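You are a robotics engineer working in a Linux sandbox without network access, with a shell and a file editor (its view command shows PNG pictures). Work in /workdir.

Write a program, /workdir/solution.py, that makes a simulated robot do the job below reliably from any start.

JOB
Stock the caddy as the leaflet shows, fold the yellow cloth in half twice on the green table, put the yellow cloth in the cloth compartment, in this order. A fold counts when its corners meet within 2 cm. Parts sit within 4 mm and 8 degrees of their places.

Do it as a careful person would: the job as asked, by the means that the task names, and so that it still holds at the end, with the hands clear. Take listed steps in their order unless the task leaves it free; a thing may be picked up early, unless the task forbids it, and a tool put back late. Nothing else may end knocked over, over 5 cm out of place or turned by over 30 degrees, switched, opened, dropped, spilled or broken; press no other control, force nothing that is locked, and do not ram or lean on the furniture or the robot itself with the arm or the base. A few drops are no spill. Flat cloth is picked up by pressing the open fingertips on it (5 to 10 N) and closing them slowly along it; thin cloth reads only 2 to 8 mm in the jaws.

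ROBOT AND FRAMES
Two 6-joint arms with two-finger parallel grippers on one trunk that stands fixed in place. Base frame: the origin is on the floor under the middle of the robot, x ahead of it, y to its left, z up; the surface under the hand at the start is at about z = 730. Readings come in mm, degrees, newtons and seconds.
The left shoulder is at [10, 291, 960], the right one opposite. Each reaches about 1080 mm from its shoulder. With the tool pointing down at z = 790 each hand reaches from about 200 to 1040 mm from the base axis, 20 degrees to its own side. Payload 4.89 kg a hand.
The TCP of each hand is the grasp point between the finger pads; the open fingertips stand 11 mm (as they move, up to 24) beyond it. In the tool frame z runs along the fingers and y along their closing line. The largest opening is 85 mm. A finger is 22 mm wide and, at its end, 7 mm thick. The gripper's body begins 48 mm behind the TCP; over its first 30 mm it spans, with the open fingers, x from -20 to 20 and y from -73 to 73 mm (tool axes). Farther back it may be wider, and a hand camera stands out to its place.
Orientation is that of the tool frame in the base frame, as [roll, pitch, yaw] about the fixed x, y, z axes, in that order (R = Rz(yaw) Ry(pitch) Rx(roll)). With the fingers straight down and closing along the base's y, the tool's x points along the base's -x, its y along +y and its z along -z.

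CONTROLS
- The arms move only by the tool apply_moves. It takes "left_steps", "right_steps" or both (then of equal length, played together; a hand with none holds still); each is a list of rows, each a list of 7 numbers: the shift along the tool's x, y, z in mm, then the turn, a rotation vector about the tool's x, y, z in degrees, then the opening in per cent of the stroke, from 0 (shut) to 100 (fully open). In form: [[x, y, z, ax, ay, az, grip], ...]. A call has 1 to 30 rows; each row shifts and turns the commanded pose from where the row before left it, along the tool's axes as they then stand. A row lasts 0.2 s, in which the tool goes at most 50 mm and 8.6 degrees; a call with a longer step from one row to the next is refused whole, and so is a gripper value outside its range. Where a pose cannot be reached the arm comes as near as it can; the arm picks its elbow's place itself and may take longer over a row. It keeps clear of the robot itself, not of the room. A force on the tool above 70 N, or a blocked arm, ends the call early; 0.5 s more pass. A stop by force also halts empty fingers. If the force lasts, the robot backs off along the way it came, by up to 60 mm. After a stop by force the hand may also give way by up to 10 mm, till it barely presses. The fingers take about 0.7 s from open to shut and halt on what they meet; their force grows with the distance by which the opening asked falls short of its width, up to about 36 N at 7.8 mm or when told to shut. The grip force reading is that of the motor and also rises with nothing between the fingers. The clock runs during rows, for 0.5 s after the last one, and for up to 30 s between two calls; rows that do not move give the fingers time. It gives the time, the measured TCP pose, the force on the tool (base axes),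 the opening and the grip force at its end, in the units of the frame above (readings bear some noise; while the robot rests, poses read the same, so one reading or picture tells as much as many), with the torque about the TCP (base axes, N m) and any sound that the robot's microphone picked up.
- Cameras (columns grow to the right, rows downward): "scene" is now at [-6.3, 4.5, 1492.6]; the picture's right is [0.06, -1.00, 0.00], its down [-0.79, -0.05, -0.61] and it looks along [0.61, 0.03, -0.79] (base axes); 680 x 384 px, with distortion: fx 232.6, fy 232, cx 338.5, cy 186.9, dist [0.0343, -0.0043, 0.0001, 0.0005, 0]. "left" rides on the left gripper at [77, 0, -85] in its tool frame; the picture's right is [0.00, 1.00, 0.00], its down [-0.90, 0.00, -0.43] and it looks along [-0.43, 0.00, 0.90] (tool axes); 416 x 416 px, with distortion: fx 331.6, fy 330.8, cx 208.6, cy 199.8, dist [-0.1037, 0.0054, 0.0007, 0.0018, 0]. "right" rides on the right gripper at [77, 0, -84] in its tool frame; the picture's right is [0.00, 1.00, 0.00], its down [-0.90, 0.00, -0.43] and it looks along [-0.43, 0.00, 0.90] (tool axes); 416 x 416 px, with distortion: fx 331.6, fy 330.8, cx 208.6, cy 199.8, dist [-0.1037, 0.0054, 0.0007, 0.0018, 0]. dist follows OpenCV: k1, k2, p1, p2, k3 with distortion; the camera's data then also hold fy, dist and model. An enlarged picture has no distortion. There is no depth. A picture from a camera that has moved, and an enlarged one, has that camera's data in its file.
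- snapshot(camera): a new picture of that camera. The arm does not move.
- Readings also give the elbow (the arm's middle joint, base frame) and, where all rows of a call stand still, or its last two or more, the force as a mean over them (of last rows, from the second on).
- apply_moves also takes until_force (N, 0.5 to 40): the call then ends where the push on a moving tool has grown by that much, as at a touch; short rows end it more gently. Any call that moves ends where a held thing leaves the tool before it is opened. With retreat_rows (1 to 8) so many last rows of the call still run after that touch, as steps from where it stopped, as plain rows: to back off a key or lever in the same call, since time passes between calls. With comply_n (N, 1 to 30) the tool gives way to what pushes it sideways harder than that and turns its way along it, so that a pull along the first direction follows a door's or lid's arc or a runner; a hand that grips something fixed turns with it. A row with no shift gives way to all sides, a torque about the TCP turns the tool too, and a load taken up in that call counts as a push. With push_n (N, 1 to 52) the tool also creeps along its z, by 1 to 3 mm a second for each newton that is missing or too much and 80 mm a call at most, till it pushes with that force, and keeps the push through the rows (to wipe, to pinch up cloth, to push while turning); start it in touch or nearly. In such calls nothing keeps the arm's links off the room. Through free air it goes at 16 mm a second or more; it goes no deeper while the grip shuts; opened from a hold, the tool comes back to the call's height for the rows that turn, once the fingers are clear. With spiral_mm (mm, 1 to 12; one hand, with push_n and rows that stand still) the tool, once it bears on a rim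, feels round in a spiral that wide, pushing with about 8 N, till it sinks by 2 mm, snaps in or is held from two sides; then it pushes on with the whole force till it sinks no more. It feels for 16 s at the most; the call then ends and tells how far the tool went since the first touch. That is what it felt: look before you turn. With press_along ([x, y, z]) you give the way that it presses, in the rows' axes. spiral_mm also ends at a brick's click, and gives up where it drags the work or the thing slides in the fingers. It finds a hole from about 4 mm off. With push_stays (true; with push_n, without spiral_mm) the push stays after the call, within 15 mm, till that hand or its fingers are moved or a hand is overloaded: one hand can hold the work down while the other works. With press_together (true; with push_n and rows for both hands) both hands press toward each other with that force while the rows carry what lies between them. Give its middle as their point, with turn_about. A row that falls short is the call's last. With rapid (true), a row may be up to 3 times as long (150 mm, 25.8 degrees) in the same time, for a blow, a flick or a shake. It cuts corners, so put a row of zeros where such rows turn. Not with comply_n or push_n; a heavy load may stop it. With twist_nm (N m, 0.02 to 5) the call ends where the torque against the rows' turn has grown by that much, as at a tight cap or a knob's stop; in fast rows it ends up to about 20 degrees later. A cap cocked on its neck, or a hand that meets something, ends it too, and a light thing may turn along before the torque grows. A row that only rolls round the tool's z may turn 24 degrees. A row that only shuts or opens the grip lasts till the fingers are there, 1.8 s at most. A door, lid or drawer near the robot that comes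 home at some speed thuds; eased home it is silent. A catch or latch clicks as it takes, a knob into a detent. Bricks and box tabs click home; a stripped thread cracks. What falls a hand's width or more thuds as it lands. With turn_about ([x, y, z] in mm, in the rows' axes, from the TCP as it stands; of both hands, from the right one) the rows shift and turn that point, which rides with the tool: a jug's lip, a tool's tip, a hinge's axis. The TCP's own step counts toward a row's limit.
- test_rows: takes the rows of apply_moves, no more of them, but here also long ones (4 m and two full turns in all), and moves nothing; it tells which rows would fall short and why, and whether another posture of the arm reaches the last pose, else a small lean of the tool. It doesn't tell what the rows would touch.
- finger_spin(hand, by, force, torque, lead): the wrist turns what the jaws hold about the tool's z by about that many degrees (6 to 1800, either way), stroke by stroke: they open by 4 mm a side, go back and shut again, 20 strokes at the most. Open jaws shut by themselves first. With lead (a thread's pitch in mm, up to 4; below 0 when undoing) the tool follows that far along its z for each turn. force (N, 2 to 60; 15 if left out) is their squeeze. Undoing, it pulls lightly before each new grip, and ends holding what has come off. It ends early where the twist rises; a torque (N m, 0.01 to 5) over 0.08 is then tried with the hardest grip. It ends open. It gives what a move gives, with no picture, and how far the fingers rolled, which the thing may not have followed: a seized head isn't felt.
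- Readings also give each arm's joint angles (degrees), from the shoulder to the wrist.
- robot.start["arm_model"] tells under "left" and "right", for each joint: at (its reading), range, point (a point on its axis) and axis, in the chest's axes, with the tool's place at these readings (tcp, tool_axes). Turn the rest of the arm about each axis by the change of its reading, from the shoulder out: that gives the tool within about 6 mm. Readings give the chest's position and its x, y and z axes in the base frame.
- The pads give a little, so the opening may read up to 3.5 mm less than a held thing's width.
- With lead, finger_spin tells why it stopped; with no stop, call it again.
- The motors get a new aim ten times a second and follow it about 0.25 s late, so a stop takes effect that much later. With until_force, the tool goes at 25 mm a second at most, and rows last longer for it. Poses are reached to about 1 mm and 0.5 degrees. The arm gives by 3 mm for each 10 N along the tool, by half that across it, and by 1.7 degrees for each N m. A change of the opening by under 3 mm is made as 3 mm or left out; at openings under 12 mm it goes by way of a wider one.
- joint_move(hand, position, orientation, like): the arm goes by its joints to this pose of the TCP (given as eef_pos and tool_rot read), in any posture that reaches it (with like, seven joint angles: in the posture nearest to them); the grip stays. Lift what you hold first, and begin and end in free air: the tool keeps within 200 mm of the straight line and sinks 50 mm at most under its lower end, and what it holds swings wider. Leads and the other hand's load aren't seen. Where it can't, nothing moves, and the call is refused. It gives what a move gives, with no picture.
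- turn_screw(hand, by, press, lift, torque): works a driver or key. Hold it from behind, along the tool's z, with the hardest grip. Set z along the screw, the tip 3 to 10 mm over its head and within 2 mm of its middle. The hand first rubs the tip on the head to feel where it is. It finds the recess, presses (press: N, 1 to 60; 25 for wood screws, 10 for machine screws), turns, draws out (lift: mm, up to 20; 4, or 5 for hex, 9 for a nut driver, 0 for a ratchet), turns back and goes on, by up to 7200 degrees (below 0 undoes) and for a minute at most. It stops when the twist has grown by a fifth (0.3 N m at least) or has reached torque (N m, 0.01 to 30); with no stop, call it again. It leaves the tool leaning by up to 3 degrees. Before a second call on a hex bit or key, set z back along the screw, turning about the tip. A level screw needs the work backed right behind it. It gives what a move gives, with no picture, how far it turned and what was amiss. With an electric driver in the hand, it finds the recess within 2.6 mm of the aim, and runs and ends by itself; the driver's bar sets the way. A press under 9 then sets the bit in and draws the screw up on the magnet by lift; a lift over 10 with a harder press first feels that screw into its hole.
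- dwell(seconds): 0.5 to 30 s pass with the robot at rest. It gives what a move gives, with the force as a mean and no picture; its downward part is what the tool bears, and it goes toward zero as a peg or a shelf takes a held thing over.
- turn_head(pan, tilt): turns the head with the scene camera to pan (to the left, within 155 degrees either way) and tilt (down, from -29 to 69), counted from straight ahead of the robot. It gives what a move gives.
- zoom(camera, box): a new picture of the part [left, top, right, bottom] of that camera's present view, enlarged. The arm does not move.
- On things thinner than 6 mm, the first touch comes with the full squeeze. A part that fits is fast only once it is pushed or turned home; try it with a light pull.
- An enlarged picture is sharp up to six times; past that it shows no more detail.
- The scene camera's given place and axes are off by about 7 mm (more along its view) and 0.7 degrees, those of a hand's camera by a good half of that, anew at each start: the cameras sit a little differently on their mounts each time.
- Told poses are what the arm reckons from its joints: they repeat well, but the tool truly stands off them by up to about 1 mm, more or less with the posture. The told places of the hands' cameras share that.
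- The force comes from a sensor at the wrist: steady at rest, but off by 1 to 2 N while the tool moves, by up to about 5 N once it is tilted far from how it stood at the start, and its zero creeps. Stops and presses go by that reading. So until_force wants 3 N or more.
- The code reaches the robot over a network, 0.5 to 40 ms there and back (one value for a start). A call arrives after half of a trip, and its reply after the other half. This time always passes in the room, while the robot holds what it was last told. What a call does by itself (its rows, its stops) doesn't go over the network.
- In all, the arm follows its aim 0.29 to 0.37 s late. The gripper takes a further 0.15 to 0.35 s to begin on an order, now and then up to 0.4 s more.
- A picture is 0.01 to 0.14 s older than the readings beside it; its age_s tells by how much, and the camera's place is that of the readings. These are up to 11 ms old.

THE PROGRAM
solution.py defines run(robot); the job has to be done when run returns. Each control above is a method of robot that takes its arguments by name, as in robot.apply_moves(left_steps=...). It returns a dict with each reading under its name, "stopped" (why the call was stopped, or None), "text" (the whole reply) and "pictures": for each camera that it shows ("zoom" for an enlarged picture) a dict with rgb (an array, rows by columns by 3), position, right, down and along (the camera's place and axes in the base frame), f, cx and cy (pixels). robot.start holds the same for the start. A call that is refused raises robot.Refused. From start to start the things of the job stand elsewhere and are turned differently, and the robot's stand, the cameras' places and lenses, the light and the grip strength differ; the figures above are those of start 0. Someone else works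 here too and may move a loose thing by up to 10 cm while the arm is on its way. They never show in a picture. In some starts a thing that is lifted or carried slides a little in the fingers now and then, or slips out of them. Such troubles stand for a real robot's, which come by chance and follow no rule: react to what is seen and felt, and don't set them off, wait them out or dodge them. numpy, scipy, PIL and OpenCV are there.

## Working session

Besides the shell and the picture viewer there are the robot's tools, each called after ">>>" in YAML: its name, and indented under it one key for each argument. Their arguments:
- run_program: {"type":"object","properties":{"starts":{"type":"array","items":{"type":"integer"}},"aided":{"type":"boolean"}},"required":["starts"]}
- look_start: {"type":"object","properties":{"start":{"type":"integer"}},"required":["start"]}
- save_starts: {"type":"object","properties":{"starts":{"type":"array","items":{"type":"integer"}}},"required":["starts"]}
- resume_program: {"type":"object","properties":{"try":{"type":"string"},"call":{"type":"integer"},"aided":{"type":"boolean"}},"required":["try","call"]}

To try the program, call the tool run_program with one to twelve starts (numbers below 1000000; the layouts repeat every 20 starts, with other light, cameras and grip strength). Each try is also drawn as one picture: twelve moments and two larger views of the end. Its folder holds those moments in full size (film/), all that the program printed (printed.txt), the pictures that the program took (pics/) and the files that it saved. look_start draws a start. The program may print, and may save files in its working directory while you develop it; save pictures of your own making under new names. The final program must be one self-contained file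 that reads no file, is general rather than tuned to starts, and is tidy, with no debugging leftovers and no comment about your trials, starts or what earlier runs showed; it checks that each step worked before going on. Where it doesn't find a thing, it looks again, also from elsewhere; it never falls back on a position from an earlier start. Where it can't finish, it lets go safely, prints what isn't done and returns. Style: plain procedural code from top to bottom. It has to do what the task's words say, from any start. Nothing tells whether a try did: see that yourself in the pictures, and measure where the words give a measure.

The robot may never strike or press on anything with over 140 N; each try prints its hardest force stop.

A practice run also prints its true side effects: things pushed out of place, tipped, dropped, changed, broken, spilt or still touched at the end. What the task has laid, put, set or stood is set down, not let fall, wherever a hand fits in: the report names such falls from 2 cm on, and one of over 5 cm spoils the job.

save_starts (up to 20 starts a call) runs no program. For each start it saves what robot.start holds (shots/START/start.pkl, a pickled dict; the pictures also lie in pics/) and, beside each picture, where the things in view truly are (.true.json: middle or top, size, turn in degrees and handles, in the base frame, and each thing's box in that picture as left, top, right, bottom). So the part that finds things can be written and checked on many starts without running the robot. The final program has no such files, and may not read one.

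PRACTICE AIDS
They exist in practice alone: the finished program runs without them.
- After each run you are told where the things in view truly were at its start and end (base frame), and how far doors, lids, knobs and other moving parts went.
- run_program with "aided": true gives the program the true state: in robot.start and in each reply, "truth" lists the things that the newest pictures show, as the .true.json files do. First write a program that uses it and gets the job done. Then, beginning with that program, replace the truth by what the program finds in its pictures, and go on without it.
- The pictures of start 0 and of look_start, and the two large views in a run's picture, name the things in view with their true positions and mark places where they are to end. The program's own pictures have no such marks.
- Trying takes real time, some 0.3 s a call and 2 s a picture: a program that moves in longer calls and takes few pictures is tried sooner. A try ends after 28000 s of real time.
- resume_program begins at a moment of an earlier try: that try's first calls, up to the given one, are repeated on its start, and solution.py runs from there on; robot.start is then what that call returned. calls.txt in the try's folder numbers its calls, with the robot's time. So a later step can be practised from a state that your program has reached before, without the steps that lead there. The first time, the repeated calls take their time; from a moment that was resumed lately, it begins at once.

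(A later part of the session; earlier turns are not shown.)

```bash
cd /workdir && cat src/f_cloth.py src/z_run.py
```

```text
# ---------------------------------------------------------------- seeing the cloth
# A cloth as seen is its outline and the points within it, both in x and y.

def cloth_in(pic, around, half, step, z):
    """The largest yellow patch over the green table within a square, taken to lie at this height."""
    near, right, left = S['table']
    points = flat(around, TABLE + z) + grid(half, step).reshape(int(2 * half / step) + 1, -1, 3)
    pixels = project(pic, points)
    tint = sample(pic['rgb'][..., 0].astype(np.float32) - pic['rgb'][..., 2], pixels)
    mask = ((sample(coloured(pic, 'yellow'), pixels) > 0.5) & (tint > 0.45 * cv2.dilate(tint, np.ones((7, 7)))) &
            (points[..., 0] > near - 60) & (points[..., 1] > right) & (points[..., 1] < left)).astype(np.uint8)
    contour = max(cv2.findContours(mask, cv2.RETR_EXTERNAL, cv2.CHAIN_APPROX_NONE)[0], key=cv2.contourArea, default=None)
    if contour is None or cv2.contourArea(contour) * step ** 2 < 5000:
        return None
    filled = cv2.fillPoly(np.zeros_like(mask), [contour], 1)
    return points[contour[:, 0, 1], contour[:, 0, 0], :2], points[filled > 0][:, :2]


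def cloth_from_head():
    for hand in HANDS:
        park(hand)
    for pan, tilt in ((10, 52), (35, 48), (-20, 48)):
        call('turn_head', pan=pan, tilt=tilt)
        cloth = cloth_in(head_picture(), (S['table'][0] + 300, np.mean(S['table'][1:])), 600, 4, 10)
        if cloth:
            return cloth[1].mean(0)
    raise RuntimeError("the yellow cloth wasn't found")


def look_down(point, distance):
    """The left hand's picture from above a point, with the right arm out of the way."""
    poses = [view(flat(point, TABLE), down(0, lean), distance) for lean in range(-12, 40, 6)]
    pose = next((pose for pose in poses if reachable('left', *pose)), poses[-1])
    raised = {hand: (lifted(hand, 190), S['aim'][hand][1]) for hand in HANDS}
    goals = {'left': pose, 'right': (np.array([min(point[0], 600), point[1] - 330, TABLE + 260]), down())}
    ways = {hand: route(hand, raised[hand], goals[hand]) for hand in HANDS}
    if not move({hand: [raised[hand], ways[hand][0], (*goals[hand], 85)] for hand in HANDS}, wait=1):
        go('right', *goals['right'])
        go('left', *pose, 85, wait=1)
    return snapshot('left')


def look_at_cloth(around=None, z=2):
    """The whole cloth as seen from above."""
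    for attempt in range(6):
        around = cloth_from_head() if around is None else around
        pic = look_down(around, 490 + 30 * attempt)
        cloth = cloth_in(pic, around, 330, 1, z)
        if cloth:
            u, v = project(pic, np.insert(cloth[0], 2, TABLE + z, axis=1)).T
            clear_of_fingers = (v < 252) | (abs(u - pic['cx']) < 108)
            if clear_of_fingers.all() and min(u.min(), v.min()) > 5 and max(u.max(), v.max()) < 410:
                return cloth
        around = cloth and (cloth[0].min(0) + cloth[0].max(0)) / 2
    raise RuntimeError("the yellow cloth wasn't seen whole")


def openness(cloth):
    return len(cloth[1]) / CLOTH ** 2


def wedge(cloth, point, reach):
    """The direction in which the cloth lies from a point of its outline, and the angle that it fills there."""
    offsets = cloth[1][abs(cloth[1][:, 0] - point[0]) < reach] - point
    offsets = offsets[np.hypot(*offsets.T) < reach]
    return unit(offsets.mean(0)), 360 * len(offsets) / (np.pi * reach ** 2)


def bluntness(cloth, point):
    """How much blunter than a cloth's corner the outline is at a point."""
    return (max(0, wedge(cloth, point, 16)[1] - 106) + max(0, wedge(cloth, point, 40)[1] - 100)) / 20


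def square_corner(cloth, tip, along):
    """Whether a tip is a flat corner with one of its edges in this direction."""
    inward, angle = wedge(cloth, tip, 45)
    return 78 < angle < 108 and 0.55 < inward @ along < 0.83


def tips(cloth):
    """The points where the outline juts out."""
    outline, found = cloth[0], []
    bends = cv2.approxPolyDP(outline.astype(np.float32)[:, None], 4, True)[:, 0].astype(float)
    for point in sorted(bends, key=lambda point: wedge(cloth, point, 40)[1]):
        inward, angle = wedge(cloth, point, 40)
        if angle < 155 and all(norm(point - other) > 22 for other in found):
            close = outline[np.hypot(*(outline - point).T) < 14]
            found.append(close[np.argmin(close @ inward)])
    return found


def corners_of(cloth, turned=0):
    """Where the sides of a four-sided cloth meet that lies turned by about this much: near right, far right,
    far left and near left."""
    angle = turned + wrap(cv2.minAreaRect(cloth[0].astype(np.float32))[2] - turned, 90)
    ends, lines = [cloth[0][np.argmax(cloth[0] @ way(angle + a))] for a in (-135, -45, 45, 135)], []
    for a, b in zip(ends, ends[1:] + ends[:1]):
        length = max(norm(b - a), 1)
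        share, off = ((cloth[0] - a) @ way(heading(b - a) + square) / length for square in (0, 90))
        side = (abs(share - 0.5) < 0.4) & (abs(off) < 0.2)
        slope, start = np.polyfit(share[side], off[side], 1) if side.sum() > 20 else (0, 0)
        normal = way(heading(b - a) + 90 + np.degrees(slope))
        lines.append([*normal, normal @ (a + start * length * normal)])
    return np.array([np.linalg.lstsq(pair[:, :2], pair[:, 2], rcond=None)[0] for pair in np.stack([np.roll(lines, 1, 0), lines], 1)])


def sides_of(corners):
    """The lengths of the right, the far, the left and the near side."""
    return np.hypot(*(corners - np.roll(corners, -1, 0)).T)


def missing(cloth, corners):
    """By how much the outline falls short of each corner."""
    return np.array([((corner - cloth[0]) @ unit(corner - corners.mean(0))).min() for corner in corners])


def four_sided(cloth):
    corners = corners_of(cloth)
    return openness(cloth) > 0.68 and 185 < sides_of(corners).min() and sides_of(corners).max() < 300


# ---------------------------------------------------------------- handling the cloth

def work_area():
    """The middle of the free place beside the caddy."""
    wall = in_caddy(grid(1, 2) * [*CADDY_HALF, 0])[:, 1].max()
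    return np.array([S['table'][0] + 170, wall + 200])


def fingertips_at(spot, z, R, opening=0):
    """The hand's pose that brings the lowest edge of the fingertips to a height over a spot of the table."""
    edge = -11 * np.sign(R[2, 0]) * min(1, abs(R[2, 0]) / 0.1)
    return flat(spot, TABLE + z) - R @ [edge, 0, finger_length(opening)], R


def stretched_to(hand, spot, z, R):
    """The same for shut fingers, which lean away from the shoulder as far as the arm's reach needs."""
    for angle in range(0, 46, 3):
        A = tipped(spot - shoulder(hand)[:2], angle) @ R
        p = flat(spot, TABLE + z) - A[:, 2] * finger_length(0)
        if stretch_and_roll(hand, p, A)[0] < 798:
            break
    return p, A


def fingertips(hand):
    p, R = S['aim'][hand]
    return p + R[:, 2] * finger_length(0)


def leans_for(hand, spot, yaw, opening):
    """The leans with which a hand can press both fingertips on a spot, the least first."""
    points, leans = hand_points(opening), []
    for lean in (0, 12, -12, 22, -22, 32, -32):
        poses = [fingertips_at(spot, z, down(yaw, lean), opening) for z in (0, 60)]
        if all(reachable(hand, *pose) for pose in poses) and clearance(poses[0][0] + points @ poses[0][1].T) > 10:
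            leans.append(lean)
    return leans


def press(spots, newtons, floor=0):
    """Set each hand's fingertips on its spot, on a floor of this height, with about this force."""
    free = {hand: force(hand)[2] for hand in spots}
    depths = {hand: newtons / 3.3 - 1.3 - floor for hand in spots}
    for hand in spots:
        S['aim'][hand] = (measured(hand)[0], S['aim'][hand][1])
    for attempt in range(5):
        move({hand: [fingertips_at(spot, -depths[hand], S['aim'][hand][1], width(hand))] for hand, spot in spots.items()},
             step=10, wait=1)
        lack = {hand: newtons - force(hand)[2] + free[hand] for hand in spots}
        if max(map(abs, lack.values())) < 2:
            break
        depths = {hand: depths[hand] + lack[hand] / 3.3 for hand in spots}


def slide_fingers(shifts, first, last, rise, pace=6):
    """Open or shut the fingers along the table while each hand moves by its shift, then raise the hands.
    They ease off where they are nearly shut."""
    openings = [*np.linspace(first, max(last, 12), int(abs(last - first) / pace) + 1)[1:], last, last, last]
    ways = {}
    for hand, shift in shifts.items():
        p, R = S['aim'][hand]
        ways[hand] = [(p + flat(shift) * (opening - first) / (last - first) + UP * np.interp(opening, (12, 24), (2, 0)) -
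                       0.85 * (finger_length(opening) - finger_length(first)) * R[:, 2], R, opening) for opening in openings]
        ways[hand].append((ways[hand][-1][0] + UP * rise,))
    move(ways)


def approach(hand, spot, R, opening):
    """The stations that bring the fingertips just over a spot."""
    above = stretched_to(hand, spot, 140, R)
    return [route(hand, S['aim'][hand], above)[0], (*above, opening)] + [fingertips_at(spot, z, R, opening) for z in (60, 20)]


def pinch(grips, opening, newtons=6, pace=6, floor=0):
    """Pinch up the cloth, shifting the hands while the fingers shut. Tells whether every hand holds cloth."""
    if not move({hand: approach(hand, *grip[:2], opening) for hand, grip in grips.items()}, wait=1):
        return False
    press({hand: grip[0] for hand, grip in grips.items()}, newtons, floor)
    slide_fingers({hand: grip[2] for hand, grip in grips.items()}, opening, 0, 8, pace)
    return all(width(hand) > 0.9 for hand in grips)


def let_go(hands):
    """Open the hands and raise them. If they are in the air, they first lower the cloth onto the free table."""
    held = np.mean([fingertips(hand) for hand in hands], 0)
    if held[2] > TABLE + 40:
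        shift = flat(work_area()) - flat(held)
        move({hand: [(lifted(hand, 190),), (lifted(hand, 190) + shift,),
                     (shifted(hand, shift + UP * (TABLE + 25 - fingertips(hand)[2])),)] for hand in hands})
    move({hand: [(None, None, 42), (None,), (None,), (None,), (lifted(hand, 90),)] for hand in hands})


def line_held():
    """The line between both hands' fingertips: each hand's rotation against it, its span, middle and heading."""
    left, right = (fingertips(hand)[:2] for hand in HANDS)
    angle = 90 + wrap(heading(left - right) - 90)
    return {hand: spin(-angle) @ S['aim'][hand][1] for hand in HANDS}, norm(left - right), (left + right) / 2, angle


def holding_at(holds, span, centre, z, angle=90, tilt=np.eye(3)):
    """The poses of both hands that bring the held line's middle to a place and height, at this heading."""
    return {hand: stretched_to(hand, centre + SIDE[hand] * span / 2 * way(angle), z, tilt @ spin(angle) @ R)
            for hand, R in holds.items()}


def carry_cloth(stations, **options):
    """Take the hands through the stations. Tells whether they got there and still hold the cloth."""
    done = move({hand: [station[hand] for station in stations] for hand in stations[0]}, **options)
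    return done and all(width(hand) > 0.9 for hand in stations[0])


def unpinch(spots, ahead):
    """Let two ridges go and draw them flat: the fingers press on both sides of each and slide ahead as they open."""
    move({hand: [(shifted(hand, UP * 3), None, S['wipe']), (None,), (None,)] for hand in spots})
    press(spots, 6)
    slide_fingers({hand: 38 * ahead for hand in spots}, S['wipe'], S['wipe'] + 40, 90, 8)


# ---------------------------------------------------------------- spreading the cloth

def drag_out(cloth, used):
    """Hang the cloth from a tip and lay it down along the table, which brings out its corners.
    Gives the place where that tip comes to lie."""
    centre, start, end = cloth[1].mean(0), work_area() + [30, 380], work_area() + [30, -100]

    def merit(tip):
        return norm(tip - centre) / 40 - bluntness(cloth, tip) - 3 * any(norm(tip - spot) < 60 for spot in used)

    choices = [(tip, wedge(cloth, tip, 30)[0]) for tip in sorted(tips(cloth), key=merit, reverse=True)]
    for tip, inward in choices + [(centre, way(0)), (centre, way(90))]:
        spot = tip + 22 * inward
        for twist in (0, 45):
            flips = sorted((0, -180), key=lambda flip: abs(wrap(heading(inward) + twist + flip) - 90 - twist - flip))
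            options = [(flip, lean) for flip in flips for lean in leans_for('left', spot, heading(inward) + twist + flip, 38)]
            if not options:
                continue
            flip, lean = options[0]
            yaw, R = heading(inward) + twist + flip, down(90 + twist + flip)
            if pinch({'left': (spot, down(yaw, lean), (0, 0))}, 38, pace=40):
                raised = stretched_to('left', spot, 200, down(yaw))
                drag = ((start - [0, 100], 345), (end + [0, 55], 30), (end, 10))
                if move({'left': [raised] + route('left', raised, stretched_to('left', start, 390, R))}, wait=1):
                    move({'left': [stretched_to('left', place, z, R) for place, z in drag]}, step=35)
                let_go(['left'])
                return [end - [0, 20]]
            let_go(['left'])
    raise RuntimeError("the yellow cloth couldn't be picked up")


def lay_ends(direction):
    """Where the held edge begins and ends its way, toward the far side (1) or toward the robot (-1)."""
    near, y = S['table'][0], work_area()[1] + 10
    far = min(near + 370, shoulder('right')[0] + np.sqrt(1040 ** 2 - (y - 120 - shoulder('right')[1]) ** 2))
    return [np.array([x, y]) for x in ((near - 30, min(near + 295, far - 70)) if direction > 0 else (far, near + 70))]


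def tip_grips(hand, spot, yaws, angle, direction):
    """The ways in which a hand can pinch a spot at about these yaws and follow the held line from its heading
    to the end of its way: the effort, the rotation and the arm's line, the easiest first."""
    goal, grips = lay_ends(direction)[1] + [0, SIDE[hand] * 125], []
    for yaw in (facing + flip for facing in yaws for flip in (0, 180)):
        final = yaw + 90 - angle
        poses = [stretched_to(hand, place, z, down(a)) for place, z, a in ((spot, 100, yaw), (goal, 100, final), (goal, 8, final))]
        rolls = [stretch_and_roll(hand, *pose)[1] for pose in poses]
        if max(map(abs, rolls)) < 150 and np.ptp(rolls) < 150 and clearance(poses[2][0] + hand_points(44) @ poses[2][1].T) > 10:
            for lean in leans_for(hand, spot, yaw, 44):
                effort = abs(lean) / 40 + abs(wrap(yaw - yaws[0], 180)) / 40 + 0.2 * (way(final)[1] > 0)
                grips.append((effort, down(yaw, lean), arm_line(hand, *fingertips_at(spot, 0, down(yaw, lean)))))
    return sorted(grips, key=lambda grip: grip[0])


def upright(holds):
    return {hand: down(heading(R[:, 1]) - 90) for hand, R in holds.items()}


def hanging_up(holds, span, centre, angle, direction):
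    """The stations that lift the held line and bring it square to the start of its way."""
    start = lay_ends(direction)[0]
    return [holding_at(A, span - 3, centre + share * (start - centre), z, angle + share * (90 - angle))
            for share, z, A in ((0, 110, holds), (0.5, 230, holds), (1, 275, upright(holds)))]


def plan_edge(cloth, ends, insets):
    """How both hands can pinch an edge near its ends, the left one first: the effort, the grips and the direction
    of laying. Given an inset, a ridge is drawn up that far from the end; else the tip is squeezed from its sides."""
    along = unit(ends[0] - ends[1])
    angle = 90 + wrap(heading(along) - 90)
    if abs(angle - 90) > 110:
        return None
    direction = -1 if (cloth[1].mean(0) - ends[0]) @ way(angle - 90) > 0 else 1
    spots, shifts, options = [], [], []
    for hand, end, inset in zip(HANDS, ends, insets):
        other = -SIDE[hand] * along
        if inset:
            spot, shift, yaws = end + inset * other + 34 * direction * way(angle + 90), 0 * other, [angle]
        else:
            inward = wedge(cloth, end, 45)[0]
            spot, shift, yaws = end + 26 * inward, 10 * other, heading(inward) + np.array([0, 25, -25])
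        spots.append(spot)
        shifts.append(shift)
        options.append(tip_grips(hand, spot, yaws, angle, direction))
    pairs = [(a, b) for a in options[0] for b in options[1] if lines_apart(a[2], b[2])]
    for pair in sorted(pairs, key=lambda pair: pair[0][0] + pair[1][0])[:12]:
        grips = {hand: (spot, grip[1], shift) for hand, spot, grip, shift in zip(HANDS, spots, pair, shifts)}
        holds = {hand: spin(-angle) @ grip[1] for hand, grip in grips.items()}
        lift = hanging_up(holds, norm(spots[0] - spots[1]) - 20, np.mean(spots, 0), angle, direction)
        if ways_apart({hand: approach(hand, *grips[hand][:2], 42) + [station[hand] for station in lift] for hand in HANDS}):
            return pair[0][0] + pair[1][0] + abs(angle - 90) / 200, grips, direction
    return None


def sides_to_hold(cloth, used):
    """The sides of a nearly open cloth, each with its drawbacks, its ends and how far from these to pinch it."""
    corners = corners_of(cloth)
    cuts = missing(cloth, corners)
    held = np.array([any(norm(corner - spot) < 85 for spot in used) for corner in corners])
    for pair in ([i, (i + step) % 4] for i in range(4) for step in (1, -1)):
        short = max(0, 264 - norm(corners[pair[0]] - corners[pair[1]]))
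        yield short / 15 + np.maximum(0, cuts[pair] - 5).sum() / 20 + 1.2 * held[pair].sum(), corners[pair], np.clip(2 * cuts[pair] + 10, S['inset'], 50)


def tips_to_hold(cloth, used):
    """The same for the pairs of tips that may be neighbouring corners. They are never the two that were held last."""
    points = tips(cloth)
    blunt = [bluntness(cloth, point) for point in points]
    held = [int(np.argmin([norm(point - spot) for point in points])) for spot in used if points]
    for i, j in ((i, j) for i, a in enumerate(points) for j, b in enumerate(points) if 180 < norm(a - b) < 335):
        length, along = norm(points[i] - points[j]), unit(points[j] - points[i])
        across = (cloth[0] - points[i]) @ way(heading(along) + 90)
        overhang = -(across * np.sign(across.mean())).min()
        cost = blunt[i] + blunt[j] + max(0, 266 - length) / 20 + max(0, length - 280) / 25 + max(0, overhang - 10) / 12
        if len(held) != 1:
            cost += (0, 0.6, np.inf)[sum(any(norm(points[k] - spot) < 70 for spot in used) for k in (i, j))]
        elif held[0] in (i, j):
            cost += 2 * (length > max(290, np.hypot(*(cloth[0] - points[held[0]]).T).max() - 10)) - blunt[held[0]]
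        else:
            cost += 3
        yield cost, (points[i], points[j]), [S['inset'] * square_corner(cloth, points[k], toward) for k, toward in ((i, along), (j, -along))]


def best_edge(cloth, used):
    """The grips and the direction with which the cloth is best hung up and laid down anew, or None."""
    best = (8 if len(used) == 1 or openness(cloth) > 0.48 else 3, None)
    edges = sides_to_hold(cloth, used) if four_sided(cloth) else tips_to_hold(cloth, used)
    for cost, ends, insets in sorted(edges, key=lambda edge: edge[0]):
        plan = cost < best[0] and plan_edge(cloth, ends, insets)
        if plan and cost + plan[0] < best[0]:
            best = (cost + plan[0], plan[1:])
    return best[1]


def pinch_tips(grips, direction):
    """Pinch up two tips. A hand that slides off a stiff corner tries again across the edge between them."""
    if not pinch(grips, 42, 7, 8) and max(map(width, HANDS)) > 20:
        return False
    angle = line_held()[3]
    for hand, other in (HANDS, HANDS[::-1]):
        spot, arm = grips[hand][0], arm_line(other, *S['aim'][other])
        options = tip_grips(hand, spot, [angle], angle, direction) if width(hand) <= 0.9 else []
        options = [R for _, R, line in options if lines_apart(line, arm) and R[:, 1] @ grips[hand][1][:, 1] > -0.1]
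        if options:
            go(hand, lifted(hand, 50), opening=44)
            pinch({hand: (spot + 14 * direction * way(angle + 90), options[0], (0, 0))}, 44, 7, 8)
    return all(0.9 < width(hand) < 20 for hand in HANDS)


def setting_down(hand, spot, R):
    """The rotation nearest to this one with which a hand can press both fingertips on a spot."""
    yaw = heading(R[:, 1]) - 90
    leans = leans_for(hand, spot, yaw, 44)
    return down(yaw, leans[0]) if leans else stretched_to(hand, spot, 0, R)[1]


def stretch_edge(grips, direction):
    """Hang the cloth from an edge, draw that taut and lay the cloth down. Gives the places where it was held."""
    start, end = lay_ends(direction)
    ahead, places = np.array([direction, 0.0]), [grips[hand][0] for hand in HANDS]
    if pinch_tips(grips, direction):
        holds, span, centre, angle = line_held()
        if carry_cloth(hanging_up(holds, span, centre, angle, direction), wait=1):
            move({hand: [(shifted(hand, [0, SIDE[hand] * max(8, 155 - span / 2), 0]),)] for hand in HANDS}, step=4, until_force=3)
            holds, span = upright(holds), line_held()[1] - 5
            spots = {hand: end + [0, SIDE[hand] * span / 2] for hand in HANDS}
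            turned = {hand: setting_down(hand, spots[hand], spin(90) @ holds[hand]) for hand in HANDS}
            laying = [holding_at(holds, span, start + x * ahead, z) for x, z in ((20, 242), (100, 208), (175, 150))]
            laying += [{hand: fingertips_at(spots[hand] + x * ahead, z, turned[hand]) for hand in HANDS}
                       for x, z in ((-30, 40), (0, 24), (-15, 4))]
            if carry_cloth(laying, step=30):
                unpinch({hand: spot - 15 * ahead for hand, spot in spots.items()}, ahead)
                return [spot + 30 * ahead for spot in spots.values()]
        places = [fingertips(hand)[:2] for hand in HANDS]
    let_go(HANDS)
    return places


def skew(corners):
    """How far the far edge is shifted to the left of the near one, measured against the right and the left side."""
    return (norm(corners[2] - corners[0]) - norm(corners[3] - corners[1])) / np.sqrt(2)


def square_up(corners):
    """Draw a skewed cloth square: press on the ends of its short diagonal and slide the hands apart."""
    ends = corners[[3, 1] if skew(corners) > 0 else [2, 0]]
    along = unit(ends[0] - ends[1])
    spots = {hand: end - SIDE[hand] * 48 * along for hand, end in zip(HANDS, ends)}
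    turned = {hand: setting_down(hand, spot, down(heading(spot - shoulder(hand)[:2]))) for hand, spot in spots.items()}
    if move({hand: approach(hand, spots[hand], turned[hand], 32) for hand in HANDS}, wait=1):
        press(spots, 5)
        move({hand: [(shifted(hand, SIDE[hand] * flat(along) * (4 + abs(skew(corners)) * 0.6)),)] for hand in HANDS}, step=3)
    move({hand: [(lifted(hand, 90),)] for hand in HANDS})


def lies_flat(cloth, allowance):
    corners = corners_of(cloth)
    return four_sided(cloth) and missing(cloth, corners).max() < 8 and sides_of(corners).min() > 263 - allowance


def spread(cloth):
    """Work the cloth until it lies flat and square, and give its corners."""
    used, best, idle = [], 0, 0
    for attempt in range(30):
        best, idle = max(best, openness(cloth)), 0 if openness(cloth) > best + 0.04 else idle + 1
        plan = idle < 3 + 3 * (best > 0.75) and best_edge(cloth, used)
        if plan:
            used = stretch_edge(*plan)
        else:
            used, best = drag_out(cloth, used), 0
        cloth = look_at_cloth(work_area())
        allowance = 2 * max(0, attempt - 4)
        for _ in range(2):
            if lies_flat(cloth, allowance + 8) and abs(skew(corners_of(cloth))) > 5:
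                square_up(corners_of(cloth))
                cloth = look_at_cloth(work_area())
        if lies_flat(cloth, allowance):
            return corners_of(cloth)
    raise RuntimeError("the yellow cloth didn't come to lie flat")


# ---------------------------------------------------------------- folding the cloth and putting it away

def facing(hand, spots, angle, close):
    """The rotation with which a hand holds a ridge of this heading at its own end of it, at each of these spots.
    Where the hands are close together, the right one leans aside, with its camera outward."""
    aside = close and hand == 'right'
    for lean in range(28 if aside else 0, 41, 6):
        R = down(angle, lean) if aside else down(angle - 180, lean * SIDE[hand])
        if all(reachable(hand, *fingertips_at(spot, 0, R)) for spot in spots):
            break
    return R


def laying_down(length, sweep):
    """The way of a held crease, as distances from its end, heights and leans. It sweeps the hems back along the
    table and then keeps the cloth, which hangs by this length, taut while it comes down."""
    arc = [(length * (1 - np.sin(angle)) + drag, length * np.cos(angle), lean)
           for angle, drag, lean in zip(np.radians([28, 48, 70]), (22, 17, 9), (0, 0, 21))]
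    return [(length + sweep + 12, length + 20, 0), (length + sweep, length - 6, 0), *arc, (0, 12, 35)]


def fold(corners, opening, end, final, sweep):
    """Lift the cloth by its middle line and lay it down doubled, with the crease toward the robot.
    end and final are where the crease is to lie and its heading."""
    line = corners[:2].mean(0), corners[2:].mean(0)
    along, close = unit(line[1] - line[0]), norm(line[1] - line[0]) < 200
    spots = {'left': line[1] - (26 if close else 16) * along, 'right': line[0] + (8 if close else 16) * along}
    if not pinch({hand: (spot, facing(hand, [spot], heading(along), close), (0, 0)) for hand, spot in spots.items()}, opening, 9):
        return let_go(HANDS)
    holds, span, centre, angle = line_held()
    length, ahead = CLOTH / 2 - opening / 2 + 5, way(final + 90)
    for k, path in enumerate(_paths(length, sweep)):
        stations = [holding_at(holds if close else upright(holds), span - 3, end - back * ahead, z, final, tipped(-ahead, lean))
                    for back, z, lean in path]
        first = holding_at(holds, span - 3, centre, 150, angle) if k == 0 else holding_at(holds if close else upright(holds), span - 3, end - 60 * ahead, 110, final)
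        if not (carry_cloth([first, stations[0]], step=30, wait=2) and carry_cloth(stations[1:], step=S['pace'], wait=1)):
            return let_go(HANDS)
    off = flat(ahead) * (opening / 2 + 14)
    move({hand: [(shifted(hand, UP * 4), None, 16), (None,), (None,), (shifted(hand, off + UP * 24),),
                 (shifted(hand, off + UP * 120),)] for hand in HANDS}, step=20)


def shift_folded(quarter, end, final, path):
    """Take the folded cloth by its crease, with one finger of each hand on the table, and lay it down along a path."""
    corners = corners_of(quarter)
    along = unit(corners[3] - corners[0])
    inward, ahead = way(heading(along) - 90), way(final + 90)
    opening = S['plow']
    spots = {'left': corners[3] - 26 * along + (opening / 2 - 6) * inward, 'right': corners[0] + 8 * along + (opening / 2 - 6) * inward}
    ends = {hand: end + SIDE[hand] * 50 * way(final) for hand in HANDS}
    grips = {hand: (spot, facing(hand, [spot, ends[hand]], heading(along), True), opening / 2 * inward) for hand, spot in spots.items()}
    if not pinch(grips, opening, 9, floor=3):
        return let_go(HANDS)
    holds, span, centre, angle = line_held()
    stations = [holding_at(holds, span - 3, end - back * ahead, z, final, tipped(-ahead, lean)) for back, z, lean in path]
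    lift = [holding_at(holds, span - 3, centre + 30 * inward, 70, angle), holding_at(holds, span - 3, centre + 80 * inward, 165, angle),
            holding_at(holds, span - 3, end - path[0][0] * ahead, 165, final)]
    if not (carry_cloth(lift + stations[:1], step=30, wait=2) and carry_cloth(stations[1:], step=S['pace'], wait=1)):
        return let_go(HANDS)
    move({hand: [(shifted(hand, UP * 4), None, 22), (None,), (None,), (lifted(hand, 150),)] for hand in HANDS}, step=20)

def begin(robot):
    S.clear()
    S.update({'robot': robot, 'reply': robot.start, 'parts': {}, 'stocked': [], 'dropped': set(), 'head shift': np.zeros(3),
              'mount': {hand: np.zeros(6) for hand in HANDS}, 'grip': {hand: 100.0 for hand in HANDS}})
    S['aim'] = {hand: measured(hand) for hand in HANDS}


def run(robot):
    begin(robot)
    survey()
    for name in PARTS:
        stock(name)
    park('right')
```

```bash
cd /workdir && for f in dev/z.py dev/y.py dev/w.py dev/x1.py dev/hooks.py dev/chooks.py dev/r_flat.py build.sh; do echo "#### $f"; cat $f; done
```

```text
#### dev/z.py
def slide_fingers(shifts, first, last, rise, pace=6, ease=2):
    openings = [*np.linspace(first, max(last, 12), int(abs(last - first) / pace) + 1)[1:], last, last, last]
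    ways = {}
    for hand, shift in shifts.items():
        p, R = S['aim'][hand]; shift=np.append(shift,0)[:3]
        ways[hand] = [(p + shift * (opening - first) / (last - first) + UP * np.interp(opening, (12, 24), (ease, 0)) -
                       0.85 * (finger_length(opening) - finger_length(first)) * R[:, 2], R, opening) for opening in openings]
        ways[hand].append((ways[hand][-1][0] + UP * rise,R,last))
    for attempt in range(3):
        if move(ways) or 'held thing' not in str(S['reply']['stopped']): break
        ways={hand:[s for s in ways[hand] if s[2]<max(width(h) for h in ways)+3] for hand in ways}
def take_far_edge(cloth,opening,roll,N,floor):
    corners=corners_of(cloth,-48); across=unit(corners[2]-corners[1]); inward=way(heading(across)+90)
    spots={h:edge_near(cloth,p,-inward)+(opening/2-7)*inward for h,p in (('left',corners[2]-24*across),('right',corners[1]+12*across))}
    turned={h:facing(h,[spots[h],spots[h]+220*inward],heading(across),True) for h in HANDS}
    move({h:approach(h,spots[h],tipped(inward,roll)@turned[h],opening) for h in HANDS},wait=1)
    press(spots,N,floor); T('pressed')
    slide_fingers({h:(flat(inward)-UP*np.sin(np.radians(roll)))*opening/2 for h in HANDS},opening,0,0,ease=1); T('shut'); log('T right w',width('right')); P('shut')
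    return {h:spots[h]+opening/2*inward for h in HANDS},turned,inward,across
def unroll(spots,turned,ahead,z,far):
    at=lambda h,s,z:fingertips_at(spots[h]+s*ahead,z,tipped(ahead,4)@turned[h],18)
    move({h:[(shifted(h,UP*2),None,18),(None,),(None,),at(h,0,z),at(h,far,z),at(h,far,z+90)] for h in HANDS},step=10); T('free')
def fold_over(strip):
    corners=corners_of(strip,-48); first,turned,ahead,across=take_far_edge(strip,50,4,10,2.3)
    goals={h:edge_near(strip,p,ahead)-38*ahead-3*across for h,p in (('left',corners[3]-24*across),('right',corners[0]+12*across))}
    st=lambda s,z,k:{h:fingertips_at(first[h]+s*(goals[h]-first[h]),z,tipped(-ahead,k*15)@turned[h]) for h in HANDS}
    carry_cloth([st(0,10,0),st(0.2,55,0.3),st(0.45,86,0.8),st(0.7,68,1),st(0.9,32,1),st(1,10,1)],step=18,wait=1); T('laid')
    unroll(goals,turned,ahead,11,48)
def stow2(q,opening,roll,N,lean):
    first,turned,inward,across=take_far_edge(q,opening,roll,N,3.5)
    holds={h:spin(-heading(across))@turned[h] for h in HANDS}; span=norm(first['left']-first['right'])-2; centre=(first['left']+first['right'])/2
    L=135-opening+7; ahead=way(S['caddy'][2]); end=in_caddy([-8+L,6,0])[:2]; a=S['caddy'][2]+90
    carry_cloth([holding_at(holds,span,centre+s*inward,z,heading(across)) for s,z in((0,10),(20,60),(55,150))]+[holding_at(holds,span,end-(L-30)*ahead,150,a)],step=25,wait=2); T('hang'); P('hang'); log('T centre',np.array(_T['yellow cloth']['centre'])-[0,0,730],end)
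    cv2.imwrite('x50.png',cv2.resize(head_picture(flat(end-60*ahead,TABLE+80),330)['rgb'][...,::-1],(416,416))) if head_picture() else 0
    carry_cloth([holding_at(holds,span,end-b*L*ahead,6+z,a,tipped(-ahead,lean*k)) for b,z,k in((0.68,L+5,0),(0.45,0.72*L,0.5),(0.2,0.4*L,1),(0,10,1))],step=16,wait=1); T('laid'); P('laid')
    unroll({h:end+SIDE[h]*span/2*way(a) for h in HANDS},{h:stretched_to(h,end+SIDE[h]*span/2*way(a)+40*ahead,20,spin(a)@holds[h])[1] for h in HANDS},ahead,18,38); P('free')
#### dev/y.py
def _resume(robot):
    begin(robot); call('snapshot',camera='left')
    S.update(caddy=np.array([752.9,9.8,-0.07]),table=(548.7,-394.1,757.9),leaflet=(np.array([1033.7,-76.1,730.0]),-1.5),mount={'left':np.array([3.0,-2.8,-0.88,0.11,0.21,-0.08]),'right':np.array([1.05,-4.0,-0.92,0,-0.21,-0.15])}); _stocked(); log('NOTE',_tm.strftime('%X')); S['flat']=True
def edge_near(cloth,point,outward):
    offsets=cloth[0]-point; close=(abs(offsets@way(heading(outward)+90))<12)&(abs(offsets@outward)<40)
    return point+outward*(offsets[close]@outward).max()
def fold_over(strip,lean,low,opening=50,roll=4):
    corners=corners_of(strip,-48); across=unit(corners[2]+corners[3]-corners[0]-corners[1]); ahead=unit(corners[0]+corners[3]-corners[1]-corners[2])
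    insets={'left':(2,3,-24*across),'right':(1,0,12*across)}
    spots={h:edge_near(strip,corners[a]+inset,-ahead)+(opening/2-8)*ahead for h,(a,b,inset) in insets.items()}
    goals={h:edge_near(strip,corners[b]+inset,ahead)-(opening-11)*ahead-3*across for h,(a,b,inset) in insets.items()}
    turned={h:facing(h,[spots[h],goals[h]],heading(ahead)-90,True) for h in HANDS}
    move({h:approach(h,spots[h],tipped(ahead,roll)@turned[h],opening) for h in HANDS},wait=1)
    press(spots,10,(opening/2+8)*np.sin(np.radians(roll))); T('pressed')
    slide_fingers({h:(flat(ahead)-UP*np.sin(np.radians(roll)))*opening/2 for h in HANDS},opening,0,0,ease=1); T('shut')
    first={h:spots[h]+opening/2*ahead for h in HANDS}
    st=lambda s,z,k:{h:fingertips_at(first[h]+s*(goals[h]-first[h]),z,tipped(-ahead,k*lean)@turned[h]) for h in HANDS}
    carry_cloth([st(0,10,0),st(0.2,55,0.3),st(0.45,86,0.8),st(0.7,68,1),st(0.9,32,1),st(1,10,1)],step=18,wait=1); T('laid')
    back=tipped(ahead,lean+low[1])
    move({h:[(shifted(h,UP*2),None,18),(None,),(None,),fingertips_at(goals[h],low[0],tipped(ahead,low[1])@turned[h],18),fingertips_at(goals[h]+48*ahead,low[0],tipped(ahead,low[1])@turned[h],18),(shifted(h,flat(ahead)*50+UP*80),)] for h in HANDS},step=10); T('free')
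    return ahead,across
def iron2(corner,inward,depth,roll,floor=6,N=6):
    spot=corner+depth*inward; yaw=wrap(heading(inward)+90+30,180)-30; R=tipped(-inward,roll)@down(yaw)
    move({'left':approach('left',spot,R,0)},wait=1)
    press({'left':spot},N,floor); slide_fingers({'left':(flat(-inward)+UP*np.sin(np.radians(roll)))*36},0,72,45,8,ease=0); T('ironed'); P('ironed')

def pat2(spot,yaw,floor,N=8):
    R=setting_down('left',spot,down(yaw)); move({'left':approach('left',spot,R,0)},wait=1); press({'left':spot},N,floor); go('left',lifted('left',70)); T('patted'); P('patted')
def stow(q,depth,path):
    park('right')
    c=corners_of(q,-48); inward=unit(unit(c[0]-c[3])+unit(c[2]-c[3])); spot=tip_of(q,-inward)+depth*inward; R=down(heading(inward)+180)
    move({'left':approach('left',spot,R,84)},wait=1); press({'left':spot},8); slide_fingers({'left':0*inward},84,0,0,pace=9,ease=1); T('squeezed')
    out=way(S['caddy'][2]+45); end=in_caddy(COMPARTMENT)[:2]+(95-depth)*out; A=down(heading(out)); st=lambda p,z,R:{'left':stretched_to('left',p,z,R)}
    carry_cloth([st(spot,12,R),st(spot+45*inward,95,R),st(spot+120*inward,215,R),st(end-path[0][0]*out+[30,30],215,A),st(end-path[0][0]*out,path[0][1]+6,A)],step=28,wait=3); T('hang'); log('T centre',np.array(_T['yellow cloth']['centre'])-[0,0,730]); P('hang')
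    cv2.imwrite('x50.png',cv2.resize(head_picture(flat(end-60*out,TABLE+80),330)['rgb'][...,::-1],(416,416))) if head_picture() else 0
    carry_cloth([st(end-b*out,z+6,A) for b,z in path[1:]],step=18,wait=1); T('laid'); P('laid')
    move({'left':[(shifted('left',UP*2),None,26),(None,),(None,),(None,),(lifted('left',110),)]},step=15); T('free'); P('free')
    return end,out
#### dev/w.py
def slide_to_edge(q,over,N=5):
    c=corners_of(q,-48); out=unit(c[3]-c[1]); spot=c.mean(0)+8*out; reach=((q[0]-spot)@out).max()
    goal=np.array([S['table'][0]+reach-over,spot[1]]); R=down(heading(out)-90)
    move({'left':approach('left',spot,R,76)},wait=1); press({'left':spot},N,7); T('pressed')
    p=S['aim']['left'][0]
    move({'left':[(flat(spot+[30,0],p[2]),down(heading(out)-45)),(flat(spot+[20,0],p[2]),down(90)),(flat(goal,p[2]),)]},step=12,wait=1); T('slid')
    go('left',lifted('left',90))
def scoop(q,lean,low=24):
    tip=q[0][np.argmin(q[0][:,0])]; tip[1]=q[0][q[0][:,0]<tip[0]+25][:,1].mean(); edge=S['table'][0]; log('T tip',tip,edge)
    R=tipped([1,0],lean)@down(90); n=np.array([np.cos(np.radians(lean)),0,np.sin(np.radians(lean))])
    at=lambda x,z,o:(np.array([x,tip[1],TABLE+z])-R[:,2]*finger_length(o)+n*o/2,R,o)
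    touch=tip[0]+(low+4)*np.tan(np.radians(lean))
    move({'left':[route('left',S['aim']['left'],at(tip[0]-20,120,80)[:2])[0],at(tip[0]-20,120,80),at(tip[0]-20,30,80),at(tip[0]-10,-low,80)]},wait=1); T('below'); P('below')
    move({'left':[at(min(touch,edge-7),-low,80),at(edge-5,-6,80),at(edge-1,6,80)]},step=6,wait=1); T('scooped'); P('scooped')
    move({'left':[at(edge-1,6,o) for o in np.linspace(80,14,8)[1:]]+[(*at(edge-1,6,6)[:2],0),(None,),(None,)]}); T('shut'); call('dwell',seconds=1.5); T('shut2'); P('shut')
    return np.array([edge,tip[1]])
def stow3(spot,lean0,lean,shift,L):
    go('right',np.array([500,-330,TABLE+300.]),down()); out=way(S['caddy'][2]+45); centre=in_caddy(COMPARTMENT)[:2]; end=centre+(L-95)*out+[4,0]; A=down(heading(out)-90)
    st=lambda p,z,R:{'left':stretched_to('left',p,z,R)}
    start=end-(L-2)*out+[shift,0]
    carry_cloth([st(spot+[x,0],z,tipped([1,0],k*lean0)@down(90)) for x,z,k in((15,45,1),(65,125,0.5))],step=25); T('lift'); P('lift')
    carry_cloth([st(spot+[130,0],L+55,down(90)),st(start+[30,110],L+60,down(0)),st(start,L+55,A),st(start,L+12,A)],step=25,wait=3); T('hang'); P('hang'); log('T centre',np.array(_T['yellow cloth']['centre'])-[0,0,730],start)
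    cv2.imwrite('x50.png',cv2.resize(head_picture(flat(centre,TABLE+80),330)['rgb'][...,::-1],(416,416))) if head_picture() else 0
    carry_cloth([st(start+s*(end-start),6+z,tipped(-out,k*lean)@A) for s,z,k in((0.12,L-10,0),(0.42,0.76*L,0.3),(0.72,0.45*L,0.7),(0.92,0.18*L,1),(1,8,1))],step=16,wait=1); T('laid'); P('laid')
    move({'left':[(shifted('left',UP*3),None,20),(None,),(None,),stretched_to('left',end+20*out,32,S['aim']['left'][1]),stretched_to('left',end+32*out,60,A),stretched_to('left',end+20*out,120,A)]},step=10); T('free'); P('free')
    return end,out
#### dev/x1.py
def run(robot):
    begin(robot); move({hand: [(PARKED[hand], down(), 85)] for hand in HANDS}, wait=1)
    go('left',np.array([450,300,1000.]),down(90))
    def rows(poses):
        p0,R0=S['aim']['left']; out=[]
        for p,R in poses:
            out.append([*((p-p0)@R0).tolist(),*Rotation.from_matrix(R0.T@R).as_rotvec(degrees=True).tolist(),90]); p0,R0=p,R
        return out
    for x in (315,365,415):
      for y in (120,220,300,380):
        for pitch in (0,15,30):
            R=tipped([1,0],32)@down(90,pitch); n=np.array([np.cos(.558),0,np.sin(.558)])
            at=lambda x,z,o:(np.array([x,y,TABLE+z])-R[:,2]*finger_length(o)+n*o/2,R)
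            P=[at(x-10,110,80),at(x,-24,80),at(x+40,6,0)]
            t=call('test_rows',left_steps=rows(P))['text']
            print(x,y,pitch,[round(stretch_and_roll('left',*q)[0]) for q in P],round(stretch_and_roll('left',*P[1])[1]),t.replace('\n',' ')[:170])
#### dev/hooks.py

# ======== development hooks
import sys as _sys, pickle as _pk, time as _tm
_T={}; _PICS=[]
def _f(v):
    if isinstance(v,(tuple,list)): return '('+' '.join(_f(x) for x in v)+')'
    if isinstance(v,np.ndarray):
        if v.shape==(3,3): return 'R'+_f(Rotation.from_matrix(v).as_euler('xyz',degrees=True))
        return '['+' '.join(_f(x) for x in v)+']' if v.size<13 else f'<{v.shape}>'
    if isinstance(v,(float,np.floating)): return f'{v:.2f}' if abs(v)<1.5 else f'{v:.1f}'
    if isinstance(v,dict): return '{}'
    return str(v)
def log(*a): open('log.txt','a').write(' '.join(_f(v) for v in a)+'\n')
_call=call; _N=[0]
def call(control,**kw):
    r=_call(control,**kw); _N[0]+=1
    f=_sys._getframe(1); st=[]
    while f and len(st)<3:
        if f.f_code.co_name not in('move','go','w','<lambda>','call'): st.append(f'{f.f_code.co_name}:{f.f_lineno}')
        f=f.f_back
    hs=[h for h in HANDS if h+'_steps' in kw]
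    log(f'#{_N[0]}',r.get('time'),control[:4],st[0],*[(h[0],np.array(r[h+'_eef_pos']),'F',np.array(r[h+'_ft_force']),'w',r[h+'_width'],'gf',round(r[h+'_grasp_force'])) for h in hs],*(['STOP',r['stopped'][15:80]] if r.get('stopped') else []))
    ex=[l for l in r.get('text','').split('\n') if l.strip() and not l.startswith(('left','right','chest','head','time','truth','scene','zoom'))]
    ex=[l for l in ex if not l.startswith('stopped')]
    if ex and control=='apply_moves': log('     TEXT',' | '.join(ex)[:200])
    for t in r.get('truth') or []:
        n=t['name'].replace('orange ',''); o=_T.get(n)
        if 'centre' in t and n!='yellow cloth' and 'shirt' not in n and o and (norm(np.subtract(o['centre'],t['centre']))>1.5 or abs(o.get('tilt',0)-t.get('tilt',0))>1): log('     TRUTH',n,np.array(t['centre']),'tilt',t.get('tilt'),'yaw',t.get('yaw'),'was',np.array(o['centre']))
        _T[n]=t
    return r
def _wrap(n,show=lambda a,r:r):
    g=globals()[n]
    def w(*a,**k):
        r=g(*a,**k); log('   ',n,*[x for x in a if isinstance(x,str)],'->',show(a,r)); return r
    globals()[n]=w
def _err(a,r):
    t=_T.get(a[1]); return (r[1],'err',middle(a[1],r[0])-t['centre']) if t else r
def _held(a,r):
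    t=_T.get(a[1]); _PICS.append(({k:v for k,v in a[0].items() if k in('rgb','position','right','down','along','f','fy','cx','cy','dist')},a[1],a[2],measured('right'),S['caddy'],t)); _pk.dump(_PICS,open('held.pkl','wb'))
    return (r[1],'d',r[0][0]-a[2][0],r[0][1]-a[2][1],'err',middle(a[1],held_pose(r[0]))-t['centre'] if t else 0)
for _n in('fit_mount','fit_caddy','upside_down','seated','parts_from_hand','table_bounds','find_leaflet'): _wrap(_n)
_wrap('fit_resting',_err); _wrap('plan_grasp',lambda a,r:(r[0],round(heading(r[1][1][:,1])-90),r[2])); _wrap('likeness',lambda a,r:r) if 0 else 0

_lk=likeness
def likeness(pic,name,pose,shifts):
    r=_lk(pic,name,pose,shifts)
    if len(shifts)==1: log('    likeness',name,r)
    return r
#### dev/chooks.py

# ======== cloth hooks
_ci=cloth_in; _K=[0]; _TAG=['']
def _corners():
    t=_T.get('yellow cloth'); return np.array(t['own_corners']) if t else None
def _gaps():
    O=_corners(); return [int(round(norm(O[i]-O[j]))) for i,j in((0,1),(1,2),(2,3),(3,0),(0,2),(1,3))] if O is not None else None
def cloth_in(pic,around,half,step,z):
    c=_ci(pic,around,half,step,z)
    if step==1 and c:
        _K[0]+=1; m=c[1].mean(0).round(); pts=flat(m,TABLE+z)+grid(230,1).reshape(461,461,3)[::-1,::-1]
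        u=project(pic,pts).astype(np.float32); im=np.ascontiguousarray(cv2.remap(pic['rgb'],u[...,0],u[...,1],cv2.INTER_LINEAR)[...,::-1])
        px=lambda q:(int(230-(q[1]-m[1])),int(230-(q[0]-m[0])))
        for q in tips(c): cv2.circle(im,px(q),3,(0,0,255),1)
        O=_corners()
        for i,q in enumerate(O if O is not None else []): cv2.putText(im,str(i),(px(q)[0]-4,px(q)[1]+4),0,0.5,(255,0,0),1)
        who=(_sys._getframe(2).f_back or _sys._getframe(2)).f_code.co_name[:7].strip('<>')
        cv2.imwrite(f'top{_K[0]:02d}_{who}.png',im)
        C=corners_of(c,-48 if abs(openness(c)-.5)<.06 and S.get('flat') else 0)
        log('LOOK',_K[0],who,'t',S['reply']['time'],'open',openness(c),'sides',sides_of(C),'miss',missing(c,C),'gaps',_gaps())
        _PICS.append((who,c[0].astype(np.float32),O,S['table'],S['caddy'],_N[0])); _pk.dump(_PICS,open('looks.pkl','wb'))
    return c
_pinch=pinch
def pinch(grips,*a,**k):
    r=_pinch(grips,*a,**k); log('PINCH',_sys._getframe(1).f_code.co_name,r,*[(h[0],g[0],width(h),round(S['reply'][h+'_grasp_force'])) for h,g in grips.items()]); return r
def _stocked():
    for n in PARTS: S['parts'][n]=holder_pose(n); S['stocked'].append(n)
def _rel(): 
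    O=_corners(); return (O-O.mean(0)).round().astype(int).tolist()
#### dev/r_flat.py
_lac=look_at_cloth
def _capped(*a):
    if S['reply']['time']>430 and not S.get('flat'): raise RuntimeError('dev cap')
    return _lac(*a)
look_at_cloth=_capped
_lf=lies_flat
def lies_flat(c,a): return _lf(c,a) or (S['reply']['time']>340 and four_sided(c) and sides_of(corners_of(c)).min()>245)
_call2=call
def call(control,**kw):
    r=_call2(control,**kw); f=_sys._getframe(2).f_code.co_name
    if control=='apply_moves' and f not in('press','look_down','go') and _corners() is not None:
        log('TRACE',_N[0],r['time'],f,*[measured(h)[0]+measured(h)[1][:,2]*24 for h in HANDS],*_corners(),*[width(h) for h in HANDS])
    return r
_pe=pinch_tips
def pinch_tips(g,d): log('NOTE edge',d,['ridge' if norm(x[2])<1 else 'tip' for x in g.values()]); return _pe(g,d)
_sq=square_up
def square_up(C): log('NOTE square',skew(C),_gaps()); _sq(C); log('NOTE squared',_gaps())
def _paths(h,sweep):
    L=h-6; old=[(s*(L+47),z,l) for s,z,l in [(0.9,L+26,0),(0.72,L-14,0),(0.22,38,21),(0,12,35)]]
    return [laying_down(h,sweep),old,laying_down(h,sweep)]
def run(robot):
    begin(robot); survey(); _stocked(); v=int(robot.start['left_eef_pos'][0]*10)%12
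    S['wipe']=(18,24)[v%2]; S['pace']=(18,36)[v//2%2]; S['inset']=(18,28)[v//6]; S['plow']=44; log('NOTE variant',v,'wipe',S['wipe'],'pace',S['pace'],'inset',S['inset'])
    W=work_area()
    try: C=spread(look_at_cloth())
    except RuntimeError as e: log('NOTE',e); return
    S['flat']=True; log('FLAT',S['reply']['time'],_gaps(),skew(C))
    fold(C,44,W+[-72,0],132,22); strip=look_at_cloth(W,4); log('FOLD1',S['reply']['time'],_gaps())
    fold(corners_of(strip,-48),68,W+[-110,-8],90,60); quarter=look_at_cloth(W,8); log('FOLD2',S['reply']['time'],_gaps(),_rel())
    for k in (3,4):
        S['plow']=(32,44)[(k+v)%2]; h=133-S['plow']+32
        shift_folded(quarter,W+[-120,-17],90,[(b,z,-l*.5) for b,z,l in laying_down(h,60)]); quarter=look_at_cloth(W,8); log('FOLD%d'%k,S['plow'],S['reply']['time'],_gaps(),_rel())
        if S['reply']['time']>440: break
    S['plow']=(44,32)[v//3%2]; h=133-S['plow']+32; rim=v%3>0
    path=[(160,h+30,0),(160,h+8,0),(110,h+4,0),(66,h-28,0),(30,52,-12),(0,14,-20)] if rim else [(120,h+26,0),(116,h+2,0),(62,h-8,0),(28,h-38,0),(6,46,-12),(0,14,-20)]
    shift_folded(quarter,in_caddy([19,-9,0])[:2],S['caddy'][2]+90,path); look_at_cloth(in_caddy(COMPARTMENT)[:2],14)
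    log('STOW',rim,S['plow'],S['reply']['time'],_gaps(),_rel(),_corners().mean(0)-in_caddy(COMPARTMENT))
#### build.sh
#!/bin/bash
# build.sh [extra dev files]
cd /workdir; cat src/[a-z]_*.py "$@" > solution.py; python3 -m py_compile solution.py && python3 -m pyflakes solution.py 2>/dev/null; wc -l solution.py
```

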